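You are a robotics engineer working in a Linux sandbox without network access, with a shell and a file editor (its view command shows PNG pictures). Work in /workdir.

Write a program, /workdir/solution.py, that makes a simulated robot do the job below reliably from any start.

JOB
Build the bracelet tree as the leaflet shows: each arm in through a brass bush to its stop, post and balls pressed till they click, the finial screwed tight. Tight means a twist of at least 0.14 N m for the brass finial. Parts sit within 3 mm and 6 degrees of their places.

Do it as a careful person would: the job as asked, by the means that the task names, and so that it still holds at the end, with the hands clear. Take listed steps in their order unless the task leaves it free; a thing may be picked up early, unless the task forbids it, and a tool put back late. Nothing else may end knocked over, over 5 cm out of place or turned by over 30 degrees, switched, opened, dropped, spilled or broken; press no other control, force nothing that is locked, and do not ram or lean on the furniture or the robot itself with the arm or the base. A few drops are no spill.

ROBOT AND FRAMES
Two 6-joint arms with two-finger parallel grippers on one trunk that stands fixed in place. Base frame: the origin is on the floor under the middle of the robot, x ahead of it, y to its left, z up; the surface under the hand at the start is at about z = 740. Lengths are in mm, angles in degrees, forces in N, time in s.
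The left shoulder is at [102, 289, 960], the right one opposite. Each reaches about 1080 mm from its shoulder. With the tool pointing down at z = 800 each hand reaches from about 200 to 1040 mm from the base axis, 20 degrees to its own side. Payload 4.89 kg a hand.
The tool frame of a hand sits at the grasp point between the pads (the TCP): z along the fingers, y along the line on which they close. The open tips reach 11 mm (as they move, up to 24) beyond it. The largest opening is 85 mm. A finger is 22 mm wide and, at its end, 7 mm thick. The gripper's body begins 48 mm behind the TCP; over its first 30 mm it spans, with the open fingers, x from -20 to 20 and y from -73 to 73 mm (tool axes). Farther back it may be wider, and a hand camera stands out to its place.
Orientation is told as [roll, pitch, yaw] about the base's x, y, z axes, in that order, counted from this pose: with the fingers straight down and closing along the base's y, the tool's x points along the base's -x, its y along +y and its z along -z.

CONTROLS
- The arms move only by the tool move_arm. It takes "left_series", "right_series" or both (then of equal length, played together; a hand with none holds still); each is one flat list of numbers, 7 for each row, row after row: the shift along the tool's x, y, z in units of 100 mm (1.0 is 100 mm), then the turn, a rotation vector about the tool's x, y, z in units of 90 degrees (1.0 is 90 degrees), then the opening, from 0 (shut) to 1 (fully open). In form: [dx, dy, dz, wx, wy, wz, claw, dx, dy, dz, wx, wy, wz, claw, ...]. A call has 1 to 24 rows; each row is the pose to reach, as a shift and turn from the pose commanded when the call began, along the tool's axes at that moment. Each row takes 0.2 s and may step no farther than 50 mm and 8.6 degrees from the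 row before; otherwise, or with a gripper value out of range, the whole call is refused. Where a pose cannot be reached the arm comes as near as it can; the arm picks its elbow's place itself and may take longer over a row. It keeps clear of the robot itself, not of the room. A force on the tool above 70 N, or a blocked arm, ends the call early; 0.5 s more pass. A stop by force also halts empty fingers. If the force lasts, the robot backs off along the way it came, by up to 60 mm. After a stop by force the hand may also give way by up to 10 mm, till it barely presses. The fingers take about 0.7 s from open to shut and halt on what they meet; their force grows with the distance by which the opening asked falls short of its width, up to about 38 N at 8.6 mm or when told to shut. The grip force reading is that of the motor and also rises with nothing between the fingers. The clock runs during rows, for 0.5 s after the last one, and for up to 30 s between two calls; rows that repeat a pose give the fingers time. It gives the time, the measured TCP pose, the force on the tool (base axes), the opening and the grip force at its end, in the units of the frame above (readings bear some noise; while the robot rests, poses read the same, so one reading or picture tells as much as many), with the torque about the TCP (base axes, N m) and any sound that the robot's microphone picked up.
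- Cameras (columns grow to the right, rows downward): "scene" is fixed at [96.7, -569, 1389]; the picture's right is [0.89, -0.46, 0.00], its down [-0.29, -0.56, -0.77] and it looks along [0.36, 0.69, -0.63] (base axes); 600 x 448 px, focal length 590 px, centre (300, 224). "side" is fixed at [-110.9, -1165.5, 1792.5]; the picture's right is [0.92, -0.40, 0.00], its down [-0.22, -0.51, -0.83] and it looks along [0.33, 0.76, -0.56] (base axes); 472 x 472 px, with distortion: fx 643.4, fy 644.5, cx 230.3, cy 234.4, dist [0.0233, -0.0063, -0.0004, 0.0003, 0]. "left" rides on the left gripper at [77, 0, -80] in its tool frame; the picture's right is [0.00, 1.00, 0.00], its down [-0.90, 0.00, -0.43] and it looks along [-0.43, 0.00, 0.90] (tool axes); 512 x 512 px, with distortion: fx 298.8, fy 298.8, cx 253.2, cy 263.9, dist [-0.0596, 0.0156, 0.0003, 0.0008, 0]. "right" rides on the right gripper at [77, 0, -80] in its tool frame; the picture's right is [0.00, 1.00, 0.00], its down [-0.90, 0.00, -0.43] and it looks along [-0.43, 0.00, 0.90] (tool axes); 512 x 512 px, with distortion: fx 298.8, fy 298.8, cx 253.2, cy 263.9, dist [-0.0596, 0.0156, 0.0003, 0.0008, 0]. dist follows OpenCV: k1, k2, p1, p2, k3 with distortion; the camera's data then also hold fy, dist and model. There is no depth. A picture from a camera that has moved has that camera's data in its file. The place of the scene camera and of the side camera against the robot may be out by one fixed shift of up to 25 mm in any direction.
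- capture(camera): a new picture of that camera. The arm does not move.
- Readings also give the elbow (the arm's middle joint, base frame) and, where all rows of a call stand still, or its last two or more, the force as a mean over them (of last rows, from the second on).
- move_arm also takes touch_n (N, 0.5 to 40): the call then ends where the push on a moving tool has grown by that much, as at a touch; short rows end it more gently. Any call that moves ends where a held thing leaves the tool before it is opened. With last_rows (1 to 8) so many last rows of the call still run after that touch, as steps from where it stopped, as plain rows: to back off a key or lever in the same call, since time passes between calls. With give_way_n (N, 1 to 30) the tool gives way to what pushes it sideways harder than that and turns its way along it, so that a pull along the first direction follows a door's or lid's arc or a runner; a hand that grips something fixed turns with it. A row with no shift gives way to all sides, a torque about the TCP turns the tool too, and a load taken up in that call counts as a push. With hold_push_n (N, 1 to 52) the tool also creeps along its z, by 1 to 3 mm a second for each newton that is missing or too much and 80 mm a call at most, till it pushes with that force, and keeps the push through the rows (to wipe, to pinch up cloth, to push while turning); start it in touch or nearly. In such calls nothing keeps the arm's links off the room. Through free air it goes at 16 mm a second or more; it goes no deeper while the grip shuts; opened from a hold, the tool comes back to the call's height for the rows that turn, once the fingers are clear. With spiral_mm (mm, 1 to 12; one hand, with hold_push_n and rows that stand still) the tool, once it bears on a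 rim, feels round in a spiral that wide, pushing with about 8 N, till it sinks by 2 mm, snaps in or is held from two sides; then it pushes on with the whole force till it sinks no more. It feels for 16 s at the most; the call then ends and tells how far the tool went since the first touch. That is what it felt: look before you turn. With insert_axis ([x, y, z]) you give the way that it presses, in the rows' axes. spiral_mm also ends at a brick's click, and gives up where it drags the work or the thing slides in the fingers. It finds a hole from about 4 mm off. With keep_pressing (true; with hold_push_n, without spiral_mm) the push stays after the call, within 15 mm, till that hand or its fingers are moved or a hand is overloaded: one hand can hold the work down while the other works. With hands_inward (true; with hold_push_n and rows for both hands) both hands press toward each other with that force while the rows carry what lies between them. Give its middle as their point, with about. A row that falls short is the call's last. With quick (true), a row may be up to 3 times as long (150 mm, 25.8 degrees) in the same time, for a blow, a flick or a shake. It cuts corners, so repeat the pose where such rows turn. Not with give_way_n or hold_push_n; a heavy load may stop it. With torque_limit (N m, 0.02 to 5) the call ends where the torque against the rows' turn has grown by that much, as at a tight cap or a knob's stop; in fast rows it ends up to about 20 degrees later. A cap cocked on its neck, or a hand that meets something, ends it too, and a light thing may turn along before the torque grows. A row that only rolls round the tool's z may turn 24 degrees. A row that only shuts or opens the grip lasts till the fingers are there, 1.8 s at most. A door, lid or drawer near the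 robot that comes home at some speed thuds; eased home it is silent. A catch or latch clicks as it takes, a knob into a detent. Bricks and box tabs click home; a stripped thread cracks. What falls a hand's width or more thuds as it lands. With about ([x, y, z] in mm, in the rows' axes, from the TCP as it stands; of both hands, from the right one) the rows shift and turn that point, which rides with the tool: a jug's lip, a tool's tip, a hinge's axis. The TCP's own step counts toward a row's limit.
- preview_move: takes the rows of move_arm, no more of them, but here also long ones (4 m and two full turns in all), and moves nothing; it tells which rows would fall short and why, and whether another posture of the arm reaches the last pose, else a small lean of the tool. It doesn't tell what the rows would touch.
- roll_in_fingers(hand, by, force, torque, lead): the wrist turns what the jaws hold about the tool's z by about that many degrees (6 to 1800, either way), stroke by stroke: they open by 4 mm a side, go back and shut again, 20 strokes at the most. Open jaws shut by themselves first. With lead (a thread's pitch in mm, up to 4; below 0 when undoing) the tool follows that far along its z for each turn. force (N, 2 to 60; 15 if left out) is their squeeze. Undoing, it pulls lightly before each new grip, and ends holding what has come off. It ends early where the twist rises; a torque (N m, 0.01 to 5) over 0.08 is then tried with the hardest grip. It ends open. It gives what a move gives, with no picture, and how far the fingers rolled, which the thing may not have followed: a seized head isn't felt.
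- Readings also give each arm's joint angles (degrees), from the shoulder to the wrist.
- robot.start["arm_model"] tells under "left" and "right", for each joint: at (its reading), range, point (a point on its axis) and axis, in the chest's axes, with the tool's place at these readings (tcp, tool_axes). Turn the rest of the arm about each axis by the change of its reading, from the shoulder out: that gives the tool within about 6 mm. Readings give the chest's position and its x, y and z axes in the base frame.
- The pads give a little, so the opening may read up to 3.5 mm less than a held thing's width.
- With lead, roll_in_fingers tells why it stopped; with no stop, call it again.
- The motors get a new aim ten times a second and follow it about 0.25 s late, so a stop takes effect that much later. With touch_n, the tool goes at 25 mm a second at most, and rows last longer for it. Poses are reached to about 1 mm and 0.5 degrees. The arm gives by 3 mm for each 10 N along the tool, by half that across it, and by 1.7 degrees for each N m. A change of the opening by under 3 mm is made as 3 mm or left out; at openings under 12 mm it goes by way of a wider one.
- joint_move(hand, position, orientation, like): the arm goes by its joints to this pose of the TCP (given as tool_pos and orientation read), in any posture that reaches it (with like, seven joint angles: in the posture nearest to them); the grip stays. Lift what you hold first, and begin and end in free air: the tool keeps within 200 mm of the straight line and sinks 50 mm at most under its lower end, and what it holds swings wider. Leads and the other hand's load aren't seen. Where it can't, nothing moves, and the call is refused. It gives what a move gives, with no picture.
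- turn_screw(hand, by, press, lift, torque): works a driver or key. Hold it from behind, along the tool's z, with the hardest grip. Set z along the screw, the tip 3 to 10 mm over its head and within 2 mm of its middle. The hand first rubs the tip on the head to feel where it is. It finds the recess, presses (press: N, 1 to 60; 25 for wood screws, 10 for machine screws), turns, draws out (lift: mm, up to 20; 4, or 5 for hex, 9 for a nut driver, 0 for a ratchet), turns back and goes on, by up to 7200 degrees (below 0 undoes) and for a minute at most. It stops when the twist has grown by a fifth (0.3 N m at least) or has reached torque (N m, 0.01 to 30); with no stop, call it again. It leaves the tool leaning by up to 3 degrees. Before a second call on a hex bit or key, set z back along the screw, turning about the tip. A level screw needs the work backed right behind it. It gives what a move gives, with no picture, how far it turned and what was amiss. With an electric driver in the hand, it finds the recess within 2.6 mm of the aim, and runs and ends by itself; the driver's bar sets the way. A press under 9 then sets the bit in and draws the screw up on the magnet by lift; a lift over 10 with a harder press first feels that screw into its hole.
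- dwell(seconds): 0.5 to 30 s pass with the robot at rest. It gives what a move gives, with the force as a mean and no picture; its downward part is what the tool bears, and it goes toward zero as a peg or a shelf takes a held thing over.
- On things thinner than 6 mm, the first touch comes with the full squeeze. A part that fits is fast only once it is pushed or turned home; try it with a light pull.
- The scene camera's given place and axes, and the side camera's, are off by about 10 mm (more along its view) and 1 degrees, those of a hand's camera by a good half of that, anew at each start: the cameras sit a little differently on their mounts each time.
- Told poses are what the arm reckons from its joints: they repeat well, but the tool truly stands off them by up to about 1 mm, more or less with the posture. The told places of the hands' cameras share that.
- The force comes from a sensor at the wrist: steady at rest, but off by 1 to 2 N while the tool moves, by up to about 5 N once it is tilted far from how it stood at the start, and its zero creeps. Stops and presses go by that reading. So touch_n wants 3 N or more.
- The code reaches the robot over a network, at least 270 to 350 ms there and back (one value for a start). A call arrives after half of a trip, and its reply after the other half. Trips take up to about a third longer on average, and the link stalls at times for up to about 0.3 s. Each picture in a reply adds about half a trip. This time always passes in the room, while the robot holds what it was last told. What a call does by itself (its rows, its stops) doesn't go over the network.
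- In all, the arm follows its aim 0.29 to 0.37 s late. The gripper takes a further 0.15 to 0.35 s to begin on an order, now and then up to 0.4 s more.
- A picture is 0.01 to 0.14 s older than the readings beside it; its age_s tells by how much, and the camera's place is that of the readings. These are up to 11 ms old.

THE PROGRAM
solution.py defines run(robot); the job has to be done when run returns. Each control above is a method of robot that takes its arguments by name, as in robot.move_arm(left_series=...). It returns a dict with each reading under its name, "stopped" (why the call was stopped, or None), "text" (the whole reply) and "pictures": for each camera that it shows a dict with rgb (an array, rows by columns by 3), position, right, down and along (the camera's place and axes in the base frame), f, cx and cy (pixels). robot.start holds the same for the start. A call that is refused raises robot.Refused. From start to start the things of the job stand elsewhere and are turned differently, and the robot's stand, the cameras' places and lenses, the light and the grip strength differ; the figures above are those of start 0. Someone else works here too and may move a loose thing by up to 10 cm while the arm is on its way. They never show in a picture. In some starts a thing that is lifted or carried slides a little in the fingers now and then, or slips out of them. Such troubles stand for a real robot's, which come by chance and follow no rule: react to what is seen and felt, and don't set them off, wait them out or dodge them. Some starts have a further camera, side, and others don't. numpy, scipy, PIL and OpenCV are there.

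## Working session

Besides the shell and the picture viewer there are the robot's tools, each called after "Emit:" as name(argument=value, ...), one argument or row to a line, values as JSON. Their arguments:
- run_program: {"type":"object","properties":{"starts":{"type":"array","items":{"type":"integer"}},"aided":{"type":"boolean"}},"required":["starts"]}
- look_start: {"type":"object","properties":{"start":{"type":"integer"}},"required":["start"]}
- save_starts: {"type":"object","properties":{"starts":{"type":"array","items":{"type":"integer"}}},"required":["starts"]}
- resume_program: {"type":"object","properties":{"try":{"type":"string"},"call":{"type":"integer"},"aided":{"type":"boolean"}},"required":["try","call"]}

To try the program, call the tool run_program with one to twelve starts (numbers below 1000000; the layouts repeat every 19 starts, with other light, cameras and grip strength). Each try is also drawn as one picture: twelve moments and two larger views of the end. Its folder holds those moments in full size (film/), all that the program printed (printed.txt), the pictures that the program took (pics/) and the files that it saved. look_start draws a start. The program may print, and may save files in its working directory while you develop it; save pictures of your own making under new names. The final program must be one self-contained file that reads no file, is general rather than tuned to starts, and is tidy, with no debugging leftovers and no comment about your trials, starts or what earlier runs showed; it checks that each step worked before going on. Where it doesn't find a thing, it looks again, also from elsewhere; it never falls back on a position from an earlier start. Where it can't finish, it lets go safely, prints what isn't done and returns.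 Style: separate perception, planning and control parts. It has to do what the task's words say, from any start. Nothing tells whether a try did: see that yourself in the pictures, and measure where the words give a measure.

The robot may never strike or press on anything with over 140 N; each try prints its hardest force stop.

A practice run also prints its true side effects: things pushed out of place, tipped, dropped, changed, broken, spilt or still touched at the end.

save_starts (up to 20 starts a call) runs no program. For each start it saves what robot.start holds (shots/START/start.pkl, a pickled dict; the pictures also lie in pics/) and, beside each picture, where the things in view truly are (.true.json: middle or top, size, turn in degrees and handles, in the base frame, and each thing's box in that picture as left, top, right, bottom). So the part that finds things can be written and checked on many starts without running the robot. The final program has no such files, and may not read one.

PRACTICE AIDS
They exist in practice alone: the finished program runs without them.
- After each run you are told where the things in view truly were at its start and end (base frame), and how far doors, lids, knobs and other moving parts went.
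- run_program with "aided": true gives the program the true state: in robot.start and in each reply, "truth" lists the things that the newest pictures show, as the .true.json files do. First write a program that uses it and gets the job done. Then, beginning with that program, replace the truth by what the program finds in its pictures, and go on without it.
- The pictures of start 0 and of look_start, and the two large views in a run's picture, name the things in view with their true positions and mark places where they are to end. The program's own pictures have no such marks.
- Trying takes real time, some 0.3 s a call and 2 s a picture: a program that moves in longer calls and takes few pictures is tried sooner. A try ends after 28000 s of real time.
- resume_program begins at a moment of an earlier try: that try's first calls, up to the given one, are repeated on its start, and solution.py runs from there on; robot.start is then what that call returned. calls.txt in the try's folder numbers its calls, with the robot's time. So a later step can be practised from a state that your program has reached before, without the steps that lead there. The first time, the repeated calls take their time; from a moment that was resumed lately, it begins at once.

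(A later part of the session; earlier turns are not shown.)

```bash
                print(f"setback: {setback}")
                if not remaining:
                    raise

    def recover(self):
        """Frees both hands from whatever a failed try left them at."""
        for hand in self.hands:
            if hand.way_out and not hand.load:
                hand.set_opening(max(hand.opening + 14, hand.claw * FULL_OPENING) if hand.opening > 3 else 0)
            hand.withdraw()

    @property
    def tree(self):
        def stands_on_post(part):
            return isinstance(part, Part) and (part is self.post or stands_on_post(part.carrier))

        return [self.post] + [part for part in self.world.parts if stands_on_post(part.carrier)]

    def find_parts(self):
        self.sight.survey()
        loose = self.world.loose
        self.foot, self.post = loose(FOOT)[0], loose(POST)[0]
        arms_left = loose(ARM)[0].position[1] > loose(BALL)[0].position[1]
        self.arm_hand, self.ball_hand = self.hands[::1 if arms_left else -1]

    def take(self, shape, hands, seats=(), rise=0.0, target=None):
        """Has a part of that shape in one of the hands, which it returns."""
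        for hand in hands:
            if hand.load and hand.load.shape is shape:
                return hand
        for _ in range(5):
            part = min(self.world.loose(shape),
                       key=lambda p: norm(p.position - hands[0].kinematics.base) - 1e4 * p.astray)
            if part.astray:
                self.sight.find_again(part)
                continue
            hand, index = choose_grasp(self.world, hands, part, seats, rise, target)
            planned = grasps(part)[index]
            self.motion.park(self.world.other(hand))
            hand.withdraw()
            hand.set_opening(OPENING[shape])
            self.motion.travel(hand, shifted(planned, Z * HOVER))
            part.astray = not self.sight.glance(hand, part)
            grasp = min(grasps(part), key=lambda tool: separation(tool, planned)[1])
            if not part.astray and separation(grasp, planned)[0] < 12:
                self.pick(hand, part, grasp)
                return hand
        raise Setback(f"the {shape.name} isn't where it is looked for")

    def pick(self, hand, part, grasp):
        hand.way_out = [shifted(grasp, Z * HOVER)]
        hand.glide(shifted(grasp, Z * 45))
        if not hand.glide(grasp, 5, touch_n=7) and hand.position[2] > grasp[2, 3] + 3:
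            raise Setback(f"the fingers met something above the {part.shape.name}")
        hand.settle(grasp)
        hand.hold(part)
        hand.shift(Z * 16, 5)
        hand.withdraw()

    def tool_at(self, hand, seat, away=ORIGIN):
        """The tool pose that puts the held part at a seat, or that far from it."""
        return shifted(nearest_seat(seat, hand.load), away) @ inverse(hand.load.offset)

    def line_up(self, hand, target, seat, away, target_pivot, pivot):
        """Holds the part in line with a seat, given in the target's frame, and that far from it.
        Returns the tool pose that seats it."""
        self.motion.park(self.world.other(hand))
        goal = shifted(target.pose @ seat, away) @ inverse(hand.load.offset)
        for _ in range(3):
            self.motion.travel(hand, goal)
            self.sight.relate(hand, target, target_pivot, pivot)
            goal = self.tool_at(hand, target.pose @ seat, away)
            distance, angle = separation(hand.pose, goal)
            if distance < 7 and angle < 3.5:
                hand.way_out = [goal]
                return shifted(goal, -away)
        raise Setback(f"the {hand.load.shape.name} doesn't come in line")

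    def best_seat(self, hand, target, seats, rise, liking=lambda seat: 0):
        planner = self.world.close_planner(hand, OPENING[hand.load.shape], [hand.load, target])
        eases = [seat_ease(planner, hand.load.offset, target.pose @ seat, rise) for seat in seats]
        if max(eases) < 2:
            raise Setback(f"the {hand.load.shape.name}'s place is out of reach")
        return max(zip(eases, seats), key=lambda pair: min(pair[0], 25) + liking(pair[1]))[1]

    def leave(self, hand, carrier, distance=70):
        """Lets go of a seated part and draws the hand back."""
        hand.ease_off()
        hand.way_out = [backed(hand.aim, distance)]
        hand.let_go(carrier)
        hand.withdraw()

    def fit_post(self):
        foot, post = self.foot, self.post
        if foot.astray:
            self.sight.find_again(foot)
        seats = [upright(ORIGIN, angle) for angle in (0, 90, 180, 270)]
        rise = TENON_LENGTH + 24
        hand = self.take(POST, self.hands, [foot.pose @ seat for seat in seats], rise)
        side = self.arm_hand.kinematics.side
        seat = self.best_seat(hand, foot, seats, rise, lambda seat: 6 * side * (foot.pose @ seat)[1, 0])
        home = self.line_up(hand, foot, seat, Z * rise, ORIGIN, -Z * TENON_LENGTH / 2)
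        hand.settle(shifted(home, Z * (TENON_LENGTH + 4)))
        clicks = self.link.clicks
        hand.feed(-Z, 12, 2, 5)
        if hand.position[2] - home[2, 3] > TENON_LENGTH - 4:
            raise Setback("the tenon met the rim of the socket")
        hand.feed(-Z, 44, 2, 60)
        if self.link.clicks == clicks:
            raise Setback("the post didn't click")
        post.pose = nearest_seat(foot.pose, post)
        self.leave(hand, None)
        post.pose = nearest_seat(foot.pose, post)
        foot.attach(post)

    def fit_collar(self):
        post, top = self.post, POST_HEIGHT
        seats = [upright(ORIGIN, angle) for angle in (0, 90, 180, 270)]
        rise = top + STUD_LENGTH + 16
        hand = self.take(COLLAR, self.hands, [post.pose @ seat for seat in seats], rise, post)
        collar, seat = hand.load, self.best_seat(hand, post, seats, rise)
        home = self.line_up(hand, post, seat, Z * rise, Z * top, ORIGIN)
        hand.settle(shifted(home, Z * (top + 4)))
        if hand.feed(-Z, 14, 2, 4) > 4:
            raise Setback("the collar met the top of the post")
        for _ in range(6):
            if hand.glide(shifted(home, Z * 5), 5, touch_n=6):
                break
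            hand.shift(Z * 3)
        hand.feed(-Z, 9, 1.5, 2.5)
        if hand.position[2] - home[2, 3] > 2:
            raise Setback("the collar sticks on the post")
        self.leave(hand, post)
        collar.pose = nearest_seat(post.pose, collar)

    def turn_tree(self, turn):
        """Turns the tree on the table by the top of its post."""
        post = self.post
        for share in [turn / 2] * 2 if abs(turn) > 130 else [turn]:
            hand, side, lean = choose_turning_grasp(self.world, self.tree, share)
            self.motion.park(self.world.other(hand))
            hand.withdraw()
            hand.set_opening(52)
            self.motion.travel(hand, shifted(turning(post.pose, side, lean), Z * HOVER))
            self.sight.locate(post, [hand.look()], Z * POST_HEIGHT, 120)
            grasp = turning(post.pose, side, lean)
            hand.way_out = [shifted(grasp, Z * HOVER)]
            hand.glide(shifted(grasp, Z * 35))
            if not hand.glide(grasp, 5, touch_n=6):
                raise Setback("the fingers met something at the top of the post")
            hand.settle(grasp)
            hand.clamp(POST_SIDE)
            start, hold = post.pose, inverse(hand.pose) @ post.pose
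            held = inverse(start) @ hand.aim
            angles = np.linspace(0, share, 2 + int(abs(share) / 2.5))
            hand.follow([start @ upright(ORIGIN, angle) @ held for angle in [*angles, share]])
            post.pose = stood_up(hand.pose @ hold, Z * POST_HEIGHT)
            hand.way_out = [shifted(hand.pose, Z * HOVER)]
            hand.ease_off()
            hand.set_opening(52)
            hand.withdraw()

    def face(self, index, ball_hand=None):
        """Sets the tree for work at the holes of one of the post's faces."""
        holes = [hole for hole in HOLES if hole[0] is HOLES[index][0]]
        turn = choose_bearing(self.world, self.tree, holes, self.arm_hand, ball_hand)
        if abs(turn) > 4:
            self.turn_tree(turn)

    def fit_arm(self, index):
        if index not in self.arms:
            if not self.arm_hand.load:
                self.face(index)
            self.insert_arm(index)
        self.push_home(index)

    def insert_arm(self, index):
        post, (normal, height) = self.post, HOLES[index]
        hand = self.take(ARM, [self.arm_hand])
        seat = hole_seat(HOLES[index])
        way = (post.pose @ seat)[:3, 2]
        seat = inverse(post.pose) @ pose(place(post.pose, Z * height), axes(
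            way, leaning(azimuth_of(way), 0) @ hand.load.offset[:3, 0]))
        outside = PIN_TIP + POST_SIDE / 2
        home = self.line_up(hand, post, seat, -way * (outside + 18),
                            Z * height + normal * POST_SIDE / 2, Z * SHOULDER)
        way = (post.pose @ seat)[:3, 2]
        hand.way_out = [shifted(home, -way * (outside + 25))]
        hand.settle(shifted(home, -way * (outside + 3)))
        if hand.feed(way, 20, 2.5, 3) > 3:
            raise Setback("the arm met the rim of its bush")
        if not hand.glide(shifted(home, -way * (outside - ARM_DEPTH)), 3, touch_n=5):
            raise Setback("the arm sticks in its bush")
        self.arms[index] = hand.load
        hand.way_out = [shifted(hand.aim, 38 * Z - 8 * way), shifted(hand.aim, 45 * Z - 50 * way)]
        hand.let_go(post)

    def push_home(self, index):
        """Pushes an arm by its knob till its ring meets the bush."""
        hand, arm = self.arm_hand, self.arms[index]
        seat = self.post.pose @ hole_seat(HOLES[index])
        way = seat[:3, 2]
        out = max((seat[:3, 3] - arm.position) @ way, 0)
        home = pushing(place(seat, KNOB * Z) - 3 * Z, way)
        self.motion.park(self.world.other(hand))
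        hand.withdraw()
        hand.set_opening(0)
        self.motion.travel(hand, shifted(home, -way * (out + 22)))
        hand.way_out = [shifted(home, -way * 35)]
        if hand.glide(shifted(home, -way * 4), 3, touch_n=4):
            hand.feed(way, 9, 1.1, 1.8)
        if (home[:3, 3] - hand.position) @ way > 4:
            arm.pose = shifted(nearest_seat(seat, arm), hand.position - home[:3, 3])
            raise Setback("an arm doesn't go to its stop")
        arm.pose = nearest_seat(seat, arm)
        hand.withdraw()

    def fit_ball(self, index):
        holder, presser, arm = self.arm_hand, self.ball_hand, self.arms[index]
        if not presser.load:
            self.face(index, presser)
        ball = self.take(BALL, [presser]).load
        self.hold_knob(index)
        seat = arm.pose
        way = -seat[:3, 2]
        before = shifted(pressing(seat), -way * 40)
        self.motion.travel(presser, before)
        subject = self.world.subject(arm, [2.5, 2.5, 3, 2, 2, 0], Z * PIN_TIP, 40)
        tools = poses_beside(self.world.planner(presser), before)
        views = self.sight.watch(presser, [subject], tools=tools)
        fit = subject.best_fit(views)
        if not fit.good:
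            raise Setback("the arm's pin isn't seen")
        arm.pose = fit.pose
        self.motion.travel(presser, shifted(pressing(arm.pose), -way * 32))
        fit = self.world.subject(ball, [3, 3, 3, 0, 0, 0]).best_fit([presser.look()])
        if not fit.good:
            raise Setback("the ball isn't seen in the hand")
        ball.pose = fit.pose
        place_on_pin = arm.pose @ pose(Z * PIN_TIP, rotation(180 * Y))
        way = place_on_pin[:3, 2]
        home = self.tool_at(presser, place_on_pin)
        presser.way_out = [shifted(home, -way * 45)]
        presser.settle(shifted(home, -way * 13))
        presser.feed(way, 9, 1.5, 2.5)
        if (home[:3, 3] - presser.position) @ way > 6:
            raise Setback("the ball met the pin off its hole")
        if not press_together(holder, presser, way, 22):
            raise Setback("the ball didn't click")
        self.balls[index] = ball
        presser.let_go(arm)
        ball.pose = nearest_seat(arm.pose @ pose(Z * PIN_TIP, rotation(180 * Y)), ball)
        presser.withdraw()
        holder.feed(-way, 8, 1.0, 2)
        holder.ease_off()
        arm.attach(self.post)
        arm.pose = nearest_seat(self.post.pose @ hole_seat(HOLES[index]), arm)
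        holder.set_opening(44)
        holder.withdraw()

    def hold_knob(self, index):
        """Grips an arm by its knob and holds it level, a little short of its stop."""
        hand, post, arm = self.arm_hand, self.post, self.arms[index]
        hole = HOLES[index]
        hand.withdraw()
        hand.set_opening(44)
        way = (post.pose @ hole_seat(hole))[:3, 2]
        self.motion.travel(hand, backed(clamping(place(arm.pose, KNOB * Z), way), 60))
        views = [hand.look()]
        correction = self.sight.locate(post, views, Z * hole[1], 120)
        arm.pose = correction @ self.sight.measure_arm(arm, views, KNOB)
        seat = post.pose @ hole_seat(hole)
        way, knob, level = seat[:3, 2], place(arm.pose, KNOB * Z), place(seat, (KNOB - 3) * Z)
        grasp = clamping(knob, way)
        hand.way_out = [backed(grasp, 60)]
        if not hand.glide(grasp, 5, touch_n=6):
            raise Setback("the fingers met something at the knob")
        hand.clamp(2 * KNOB_RADIUS)
        hand.settle(clamping(level, way))
        arm.pose = shifted(nearest_seat(seat, arm), -3 * way)

    def fit_finial(self):
        post, top = self.post, Z * POST_HEIGHT
        seats = [pose(top, rotation(Z * angle)) for angle in range(0, 360, 20)]
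        rise = STUD_LENGTH + 16
        hand = self.take(FINIAL, self.hands, [post.pose @ seat for seat in seats], rise, post)
        finial = hand.load

        def roll(seat):
            joints = hand.kinematics.inverse(post.pose @ seat @ inverse(finial.offset))
            return 180 if joints is None else abs(joints[5])

        seat = self.best_seat(hand, post, seats, rise, lambda seat: -roll(seat) / 10)
        home = self.line_up(hand, post, seat, Z * rise, top, ORIGIN)
        hand.settle(shifted(home, Z * (STUD_LENGTH + 2)))
        if hand.feed(-Z, 8, 1, 3) < 3:
            raise Setback("the finial didn't meet the stud")
        hand.load = None
        finial.attach(post)
        for _ in range(4):
            reply = self.link.call("roll_in_fingers", hand=hand.name, by=1080, force=20, torque=TIGHT,
                                   lead=THREAD_LEAD)
            hand.aim, hand.claw = hand.pose, hand.opening / FULL_OPENING
            if reply["stopped"]:
                break
        finial.pose = post.pose @ seat
        hand.way_out = [shifted(hand.pose, Z * 60)]
        hand.withdraw()

    def check_arms(self):
        for hand in self.hands:
            self.motion.park(hand)


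def run(robot):
    assembly = Assembly(robot)
    steps = assembly.steps()
    try:
        while steps:
            assembly.attempt(steps[0][1])
            steps.pop(0)
    except Setback:
        print("not done:", "; ".join(name for name, _ in steps))
E
python3 - <<'E'
s=open('/workdir/dev/load.py').read()
s=s.replace("o,w=_pick(*e.search(view,2),np.zeros(len(e.points)),1.0)","o,w=_pick(*e.search(view,2),np.zeros(len(e.points)),1.2)")
open('/workdir/dev/load.py','w').write(s)
E
sed -i 's/F=Finder(V,room.low,np.minimum(room.high,(900,1000)),L)/fc=np.array([t for t in D["truth"] if "foot" in t["name"]][0]["centre"][:2]); F=Finder(V,np.maximum(room.low-20,fc-680),np.minimum(room.high,fc+680),L)/' dev/t4.py; python3 dev/t4.py '010_*' | cut -c1-200
```

```text
runs/010_start1 [  380. -1100.] [1100.  945.] [array([0.02, 0.01]), array([-0.  , -0.01])] 0.7
   foot 1 0.9 [ 1.1  1.4 -0.2] 0.4 s0.99 
   post 1 1.8 [0.6 1.4 0.2] -0.1 s0.91 [0. 1. 0.]
   arm 5 1.8 [-0.8  0.7  1.6] 0.0 s0.98 | [-0.5  0.7  1.6] 0.3 s0.98 | [0.4 1.4 0.2] 0.2 s0.99 | [0.3 1.3 0.2] 0.2 s0.97 | [0.2 1.1 0.7] 0.2 s0.98 
   collar 1 0.6 [ 0.7  0.7 -0.2] -0.0 s0.90 
   finial 1 0.5 [ 2.6  0.5 -1.7] 0.0 s0.89 
   ball 5 0.5 [ 1.6  0.8 -0.9] 0.0 s0.89 | [ 1.4  1.  -1.1] 0.0 s0.76 | [ 2.3  1.5 -1.1] 0.0 s0.86 | [ 1.2  1.1 -1.8] 0.0 s0.91 | [ 1.4  0.5 -1.8] 0.0 s0.78 
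   clutter 51 0.1
runs/010_start12 [  230. -1090.] [945. 545.] [array([ 0.02, -0.05]), array([0.02, 0.01])] 0.5
   foot 1 0.8 [-0.7  0.6  0.5] 1.8 s0.98 
   post 1 1.6 [-0.1  0.6  0.2] -0.3 s0.95 [0. 1. 0.]
   arm 5 1.8 [-0.7 -0.1 -1. ] 0.3 s0.88 | [-0.6  0.6  0.2] -0.1 s0.91 | [-0.1 -0.  -1.4] 0.1 s0.85 | [-0.4  0.1 -1.8] -0.1 s0.87 | [-0.8 -0.1 -1.7] 0.0 s0.84 
   collar 1 0.6 [-0.4  0.5  0.5] 0.0 s0.69 
   finial 1 0.5 [0.8 1.1 0.8] 0.0 s0.79 
   ball 5 0.5 [ 0.5  0.5 -1.5] 0.0 s0.92 | [ 0.1  0.3 -1.4] 0.0 s0.92 | [ 0.   0.4 -1.5] 0.0 s0.86 | [ 0.3  0.6 -1.9] 0.0 s0.79 | [ 0.4  1.1 -1.8] 0.0 s0.98 
   clutter 25 0.1
runs/010_start15 [  185. -1085.] [895. 645.] [array([ 0., -0.]), array([ 0., -0.])] 0.5
   foot 1 0.7 [ 0.8 -0.8  0. ] 0.1 s0.98 
   post 1 1.7 [ 1.  -0.2  0.2] -0.1 s0.89 [-0.  1.  0.]
   arm 5 1.8 [ 0.2 -0.   0.3] 0.0 s0.90 | [ 0.1 -0.7  0. ] -0.0 s0.89 | [ 0.3 -0.8  1. ] -0.1 s0.93 | [ 0.1 -1.3  0.8] -0.1 s0.92 | [ 0.7 -0.8  1.1] -0.2 s0.92 
   collar 1 0.6 [ 1.  -0.8 -0.9] 0.2 s0.86 
   finial 1 0.6 [0.  1.6 3. ] 0.0 s0.95 
   ball 5 0.5 [ 0.8 -0.5 -1. ] 0.0 s0.81 | [ 0.3 -0.2 -0.9] 0.0 s0.72 | [ 0.2 -0.2 -0.9] 0.0 s0.88 | [-0.1  0.1 -0.6] 0.0 s0.73 | [ 0.2  0.  -0.7] 0.0 s0.86 
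   clutter 39 0.1
runs/010_start4 [  230. -1100.] [945. 595.] [array([0.01, 0.01]), array([-0.  ,  0.01])] 0.5
   foot 1 0.8 [-1.1  0.4  0.4] -1.7 s1.00 
   post 1 1.6 [-1.2  1.3  0.2] -0.2 s0.93 [-0. -1.  0.]
   arm 5 1.7 [-0.6  0.1 -2.6] -0.2 s0.87 | [-0.1  0.7 -1.5] -0.2 s0.89 | [-0.2 -0.4 -1.9] -0.2 s0.93 | [-0.5  0.3 -1.4] -0.1 s0.88 | [ 0.   0.5 -1.6] -0.2 s0.88 
   collar 1 0.6 [-1.6  1.3  0.2] 0.7 s0.75 
   finial 1 0.5 [-1.5  0.7  1.9] 0.0 s0.80 
   ball 5 0.5 [-0.8  0.9 -0.6] 0.0 s0.92 | [-0.8  1.3 -0.2] 0.0 s0.79 | [-1.3  1.1  0.4] 0.0 s0.90 | [-0.4  1.  -1. ] 0.0 s0.78 | [-0.9  0.4  0.2] 0.0 s0.94 
   clutter 27 0.1
```

```bash
cd /workdir; ls; wc -l src/*.py dev/*.py; cat build.sh; cat src/10_geometry.py
```

```text
__pycache__
build.sh
dev
mont.py
pics
pm.py
runs
shots
solution.py
src
start0
truth.py
v
   392 src/10_geometry.py
   152 src/20_camera.py
   187 src/30_measure.py
   177 src/40_finding.py
   420 src/50_planning.py
   207 src/60_control.py
   177 src/65_sight.py
   363 src/70_job.py
    65 dev/base.py
    66 dev/base2.py
    49 dev/cal.py
    18 dev/e1.py
    34 dev/e2.py
    23 dev/e3.py
    38 dev/e4.py
    25 dev/e5.py
    23 dev/e6.py
    17 dev/e7.py
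    20 dev/hooks.py
    47 dev/load.py
    31 dev/ortho.py
    22 dev/t1.py
    16 dev/t2.py
    17 dev/t3.py
    16 dev/t4.py
  2602 total
#!/bin/bash
# ./build.sh        final file;   ./build.sh dev   with the dev hooks appended
cd /workdir; cat src/*.py > solution.py
if [ "$1" = dev ]; then printf '\n\n' >> solution.py; cat dev/${2:-hooks}.py >> solution.py; fi
python3 -m py_compile solution.py && wc -l solution.py
"""Builds the bracelet tree with two arms.

The parts of this file: geometry (frames, solids, shapes of the parts and of the robot),
perception (cameras, calibration, finding and measuring), planning (clearance, paths, choice of
views), control (moves and grips), and the steps of the job. Units: mm, degrees, N.
"""
import functools
import itertools
import math

import cv2
import numpy as np
from scipy import ndimage
from scipy.optimize import least_squares
from scipy.spatial.transform import Rotation

# ----------------------------------------------------------------------------------------------
# Geometry
# ----------------------------------------------------------------------------------------------

X, Y, Z = np.eye(3)
HANDS = ("left", "right")
TABLE = 740.0


class Setback(Exception):
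    """A search, a move or a check has failed; the step may be tried again."""


def norm(v):
    return np.linalg.norm(v, axis=-1)


def unit(v):
    v = np.asarray(v, float)
    return v / np.maximum(norm(v), 1e-9)[..., None]


def wrap(angle, period=360.0):
    return (angle + period / 2) % period - period / 2


def heading(azimuth):
    return np.array([math.cos(math.radians(azimuth)), math.sin(math.radians(azimuth)), 0.0])


def azimuth_of(v):
    return math.degrees(math.atan2(v[1], v[0]))


def angle_between(a, b):
    return math.degrees(math.acos(np.clip(unit(a) @ unit(b), -1, 1)))


def rotation(vector):
    return Rotation.from_rotvec(vector, degrees=True).as_matrix()


def rotation_vector(matrix):
    return Rotation.from_matrix(matrix).as_rotvec(degrees=True)


def axes(z, x):
    """The rotation with the given z axis whose x axis is nearest to the given one."""
    z = unit(z)
    x = unit(x - z * (z @ x))
    return np.column_stack([x, np.cross(z, x), z])


def pose(position=(0, 0, 0), matrix=None):
    result = np.eye(4)
    result[:3, 3] = position
    if matrix is not None:
        result[:3, :3] = matrix
    return result


def inverse(t):
    return pose(-t[:3, :3].T @ t[:3, 3], t[:3, :3].T)


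def place(t, points):
    return np.asarray(points, float) @ t[:3, :3].T + t[:3, 3]


def shifted(t, shift):
    return pose(t[:3, 3] + shift, t[:3, :3])


def upright(position, yaw):
    return pose(position, rotation(Z * yaw))


def separation(a, b):
    """Distance and angle between two poses."""
    return norm(a[:3, 3] - b[:3, 3]), norm(rotation_vector(a[:3, :3].T @ b[:3, :3]))


def blend(a, b, share):
    turn = rotation(share * rotation_vector(a[:3, :3].T @ b[:3, :3]))
    return pose(a[:3, 3] + share * (b[:3, 3] - a[:3, 3]), a[:3, :3] @ turn)


def line(a, b, step, turn=7.5):
    """Poses on the straight way from a (left out) to b."""
    distance, angle = separation(a, b)
    count = max(1, math.ceil(max(distance / step, angle / turn)))
    return [blend(a, b, (i + 1) / count) for i in range(count)]


def leaning(azimuth, lean):
    """Tool axes for fingers that point down, leaning toward the azimuth, camera behind."""
    return rotation(Z * azimuth) @ rotation(-Y * lean) @ np.diag([-1.0, 1.0, -1.0])


RED, BRASS, PALE, WHITE, DARK, GREEN, OTHER = range(7)
BOX, CYLINDER, SPHERE = (0, 0, 0), (1, 1, 0), (1, 1, 1)


class Solids:
    """Boxes, cylinders and spheres, held in arrays for distance and ray queries."""

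    def __init__(self, frames=(), half=(), round_axes=(), colour=()):
        self.frames = np.asarray(frames, float).reshape(-1, 4, 4)
        self.half = np.asarray(half, float).reshape(-1, 3)
        self.round_axes = np.asarray(round_axes, float).reshape(-1, 3)
        self.colour = np.asarray(colour, int)

    def _arrays(self):
        return self.frames, self.half, self.round_axes, self.colour

    def __len__(self):
        return len(self.half)

    def __getitem__(self, index):
        return Solids(*(a[index] for a in self._arrays()))

    def __add__(self, other):
        return Solids(*(np.concatenate(pair) for pair in zip(self._arrays(), other._arrays())))

    def at(self, t):
        return Solids(t @ self.frames, self.half, self.round_axes, self.colour)

    def _local(self, points):
        matrices = self.frames[:, :3, :3]
        return points @ matrices - self.frames[:, None, :3, 3] @ matrices

    def distance(self, points):
        """Signed distance of each point from each solid: solids by points."""
        local = self._local(points)
        mask = self.round_axes[:, None]
        radial = norm(local * mask) - self.half[:, :1]
        gaps = np.where(mask > 0, -1e6, np.abs(local) - self.half[:, None])
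        gaps[..., 0] = np.where(mask[..., 0] > 0, radial, gaps[..., 0])
        return norm(np.maximum(gaps, 0)) + np.minimum(gaps.max(-1), 0)

    def first_hit(self, origin, rays, grow=0.0):
        """Range and colour of what each ray meets first (inf and OTHER for nothing)."""
        if not len(self):
            return np.full(len(rays), np.inf), np.full(len(rays), OTHER)
        start = self._local(origin[None])
        way = rays @ self.frames[:, :3, :3]
        way = np.where(np.abs(way) < 1e-9, 1e-9, way)
        half, mask = self.half[:, None] + grow, self.round_axes[:, None]
        near = ((-np.sign(way) * half - start) / way).max(-1)
        far = ((np.sign(way) * half - start) / way).min(-1)
        a = (way * way * mask).sum(-1) + 1e-12
        b = (way * start * mask).sum(-1)
        square = b * b - a * ((start * start * mask).sum(-1) - half[..., 0] ** 2)
        root = np.sqrt(np.maximum(square, 0))
        near, far = np.maximum(near, (-b - root) / a), np.minimum(far, (-b + root) / a)
        ranges = np.where((square >= 0) & (near < far) & (near > 0), near, np.inf)
        nearest = ranges.min(0)
        return nearest, np.where(np.isfinite(nearest), self.colour[ranges.argmin(0)], OTHER)

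    def spheres(self):
        """Rows of centre and radius that fill the solids."""
        rows = []
        for frame, half, mask in zip(self.frames, self.half, self.round_axes):
            radius = half[0] if mask[0] else half.min()
            span = np.maximum(half - radius, 0) * (1 - mask)
            ticks = [np.linspace(-s, s, 1 + math.ceil(2 * s / max(radius, 11))) for s in span]
            rows += [[*place(frame, p), radius] for p in itertools.product(*ticks)]
        return np.array(rows).reshape(-1, 4)


def box(centre, size, colour=OTHER, matrix=None):
    return Solids(pose(centre, matrix), np.array(size) / 2, BOX, [colour])


def rod(a, b, radius, colour=OTHER):
    a, b = np.asarray(a, float), np.asarray(b, float)
    matrix = axes(b - a, np.eye(3)[np.abs(b - a).argmin()])
    return Solids(pose((a + b) / 2, matrix), [radius, radius, norm(b - a) / 2], CYLINDER, [colour])


def globe(centre, radius, colour=OTHER):
    return Solids(pose(centre), [radius] * 3, SPHERE, [colour])


def union(solids):
    return sum(solids, Solids())


class Shape:
    """A kind of part: its solids, the flat marks on its faces, the width that the fingers hold,
    and the turn about its z after which it fits its seat again (None for a round one)."""

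    def __init__(self, name, solids, marks=Solids(), width=0.0, period=None):
        self.name, self.solids, self.marks = name, solids, marks
        self.width, self.period = width, period
        self.middle = np.average(solids.frames[:, :3, 3], 0, solids.half.prod(1))


class Part:
    """A thing of some shape. It lies loose, or rides on a carrier: a hand or another part."""

    def __init__(self, shape, at):
        self.shape, self.carrier, self.offset, self.astray = shape, None, at, False

    @property
    def pose(self):
        return self.offset if self.carrier is None else self.carrier.pose @ self.offset

    @pose.setter
    def pose(self, at):
        self.offset = at if self.carrier is None else inverse(self.carrier.pose) @ at

    @property
    def position(self):
        return self.pose[:3, 3]

    @property
    def solids(self):
        return self.shape.solids.at(self.pose)

    def attach(self, carrier):
        self.carrier, self.pose = carrier, self.pose


# The post's frame: origin at the shoulder above the tenon, z up, x out of the face with three
# bushes, y out of the face with two. An arm's frame: z toward its pin, origin on the post's axis
# when it is at its stop. A ball's frame: origin at its centre, z out of its hole.
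FOOT_HEIGHT = 30.0
POST_SIDE, POST_HEIGHT, TENON_LENGTH, STUD_LENGTH = 30.0, 254.5, 18.5, 9.0
HOLES = [(X, 70.0), (X, 150.0), (X, 230.0), (Y, 110.0), (Y, 190.0)]
KNOB, KNOB_RADIUS, SHOULDER, PIN_TIP = -83.5, 11.5, 74.5, 83.5
BALL_RADIUS, BALL_FLAT = 12.0, 9.0
THREAD_LEAD = 1.0


def _post_marks():
    marks = Solids()
    for normal, height in HOLES:
        face = normal * POST_SIDE / 2
        marks += rod(Z * height + face * 0.99, Z * height + face * 1.01, 12.5, BRASS)
        for side in (face, -face):
            marks += rod(Z * height + side * 0.99, Z * height + side * 1.01, 7.2, DARK)
    return marks


FOOT = Shape("foot", rod(-30 * Z, -16 * Z, 70, RED) + rod(-16 * Z, -0.5 * Z, 60.5, RED),
             box((0, 0, 0), (20.4, 20.4, 0.02), DARK))
POST = Shape("post", box(Z * POST_HEIGHT / 2, (POST_SIDE, POST_SIDE, POST_HEIGHT), RED)
             + box(-Z * TENON_LENGTH / 2, (19.5, 19.5, TENON_LENGTH), PALE)
             + rod(Z * POST_HEIGHT, Z * (POST_HEIGHT + STUD_LENGTH), 2.8, BRASS),
             _post_marks(), width=POST_SIDE, period=90)
COLLAR = Shape("collar", union(box((19.3, 0, 8), (7, 45.6, 16), BRASS).at(upright((0, 0, 0), a))
                               for a in (0, 90, 180, 270)), width=46, period=90)
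ARM = Shape("arm", globe(KNOB * Z, KNOB_RADIUS, RED) + rod(KNOB * Z, (SHOULDER - 1) * Z, 6.85, RED)
            + rod((SHOULDER - 1) * Z, (PIN_TIP - 0.7) * Z, 3.9, RED)
            + rod(-21 * Z, -15 * Z, 9.5, BRASS), width=14)
BALL = Shape("ball", globe((0, 0, 0), BALL_RADIUS, WHITE), width=24)
FINIAL = Shape("finial", rod(0 * Z, 12 * Z, 13.8, BRASS)
               + union(globe(z * Z, 0.455 * (35.5 - z), BRASS) for z in (12, 17, 21.5, 25.5, 29, 32)),
               width=28)


def tip_reach(opening):
    """How far the finger tips stand beyond the TCP."""
    return 24 - 0.93 * (57 - math.sqrt(57 ** 2 - (opening / 2 - 5.1) ** 2))


def _link(a, b, width, thickness):
    a, b = np.asarray(a, float), np.asarray(b, float)
    return box((a + b) / 2, (width, thickness, norm(b - a) + thickness), matrix=axes(b - a, X))


@functools.cache
def gripper_solids(opening):
    """Fingers, palm, camera and last wrist link, in the tool frame."""
    tip, gap = tip_reach(opening), opening / 2
    solids = (box((0, 0, -76), (30, 80, 56)) + rod(-103 * Z, -295 * Z, 39)
              + box((-44, 0, -103), (22, 40, 38)) + rod((35, 0, -125), (75, 0, -108), 6)
              + box((84, 0, -101), (27, 42, 25), matrix=rotation(-25.5 * Y)))
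    for side in (-1, 1):
        mirror = np.array([1, side, 1])
        bend = mirror * (0, 56 + 0.1 * opening, -65 - 0.28 * opening)
        solids += box(mirror * (0, gap + 6.5, tip - 19), (22, 13, 38))
        solids += _link(mirror * (0, gap + 7, tip - 46), mirror * (0, 13, -80), 39, 13)
        solids += _link(mirror * (0, gap + 24, tip - 51), bend, 28, 15)
        solids += _link(bend, mirror * (0, 33, -88), 28, 15)
    return solids


class Kinematics:
    """One six-joint arm, elbow up and wrist unflipped. Joint angles are in degrees."""

    UPPER, FORE, OFFSET, WRIST, TOOL = 425.0, 392.0, 134.0, 100.0, 242.0
    LOW = np.array([-100, -60, 18, 15, 22, -168])
    HIGH = np.array([100, 90, 156, 215, 158, 168])

    def __init__(self, base):
        self.base = np.asarray(base, float)
        self.side = math.copysign(1, base[1])

    def inverse(self, tool):
        """Joint angles for a tool pose, or None where it is out of reach."""
        z, back = tool[:3, 2], -tool[:3, 0]
        wrist = tool[:3, 3] - self.TOOL * z - self.base
        radius = math.hypot(wrist[0], wrist[1])
        if radius <= self.OFFSET:
            return None
        azimuth = azimuth_of(wrist) + self.side * math.degrees(math.asin(self.OFFSET / radius))
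        out, lateral = heading(azimuth), heading(azimuth + 90)
        link = unit(np.cross(z, lateral))
        joint = wrist - self.WRIST * link
        u, v = joint @ out, joint[2]
        cosine = (u * u + v * v - self.UPPER ** 2 - self.FORE ** 2) / (2 * self.UPPER * self.FORE)
        if abs(cosine) > 1:
            return None
        elbow = math.acos(cosine)
        shoulder = math.atan2(u, v) - math.atan2(self.FORE * math.sin(elbow),
                                                 self.UPPER + self.FORE * cosine)
        pitch = shoulder + elbow + math.atan2(link[2], link @ out)
        roll = -self.side * math.atan2(np.cross(link, back) @ z, link @ back)
        swing = math.acos(np.clip(-self.side * (z @ lateral), -1, 1))
        return np.array([-self.side * azimuth, *np.degrees([shoulder, elbow, pitch, swing, roll])])

    def allows(self, q):
        return q is not None and bool(np.all((q >= self.LOW) & (q <= self.HIGH)))

    def forward(self, q):
        """Tool poses and skeleton points for rows of joint angles.

        The points: shoulder, upper arm's start and end, forearm's start and end, and the middles
        of the last two wrist joints."""
        q = np.radians(np.atleast_2d(q)).T[..., None]
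        out = X * np.cos(q[0]) - self.side * Y * np.sin(q[0])
        lateral = np.cross(Z, out)
        inward = -self.side * self.OFFSET * lateral
        elbow = self.base + self.UPPER * (out * np.sin(q[1]) + Z * np.cos(q[1]))
        end = elbow + self.FORE * (out * np.sin(q[1] + q[2]) + Z * np.cos(q[1] + q[2]))
        link = out * np.cos(q[1] + q[2] - q[3]) - Z * np.sin(q[1] + q[2] - q[3])
        wrist = end + inward + self.WRIST * link
        z = np.sin(q[4]) * np.cross(lateral, link) - self.side * np.cos(q[4]) * lateral
        x = self.side * np.sin(q[5]) * np.cross(z, link) - np.cos(q[5]) * link
        tools = np.tile(np.eye(4), (len(z), 1, 1))
        tools[:, :3] = np.stack([x, np.cross(z, x), z, wrist + self.TOOL * z], -1)
        shoulder = np.broadcast_to(self.base, out.shape)
        return tools, np.stack([shoulder, shoulder + inward, elbow + inward, elbow, end,
                                end + inward, wrist], 1)

    def link_solids(self, q):
        """Base, shoulder, upper arm, elbow, forearm and two wrist links, in this order."""
        p = self.forward(q)[1][0]

        def housing(a, b, radius):
            way = unit(b - a)
            return rod(a - radius * way, b + radius * way, radius)

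        return (rod(p[0] - 165 * Z, p[0] + 70 * Z, 72) + housing(p[0], p[1], 63)
                + rod(p[1], p[2], 50) + housing(p[2], p[3], 62) + rod(p[3], p[4], 42)
                + housing(p[4], p[5], 45) + housing(p[5], p[6], 45))



class Limb:
    """What is known of one arm: joint angles, the tool's pose, the opening and the held part."""

    def __init__(self, name, base):
        self.name, self.kinematics = name, Kinematics(base)
        self.joints, self.pose, self.opening, self.load = np.zeros(6), np.eye(4), 0.0, None

    @property
    def position(self):
        return self.pose[:3, 3]

    @property
    def solids(self):
        gripper = gripper_solids(round(self.opening)).at(self.pose)
        return self.kinematics.link_solids(self.joints) + gripper
```

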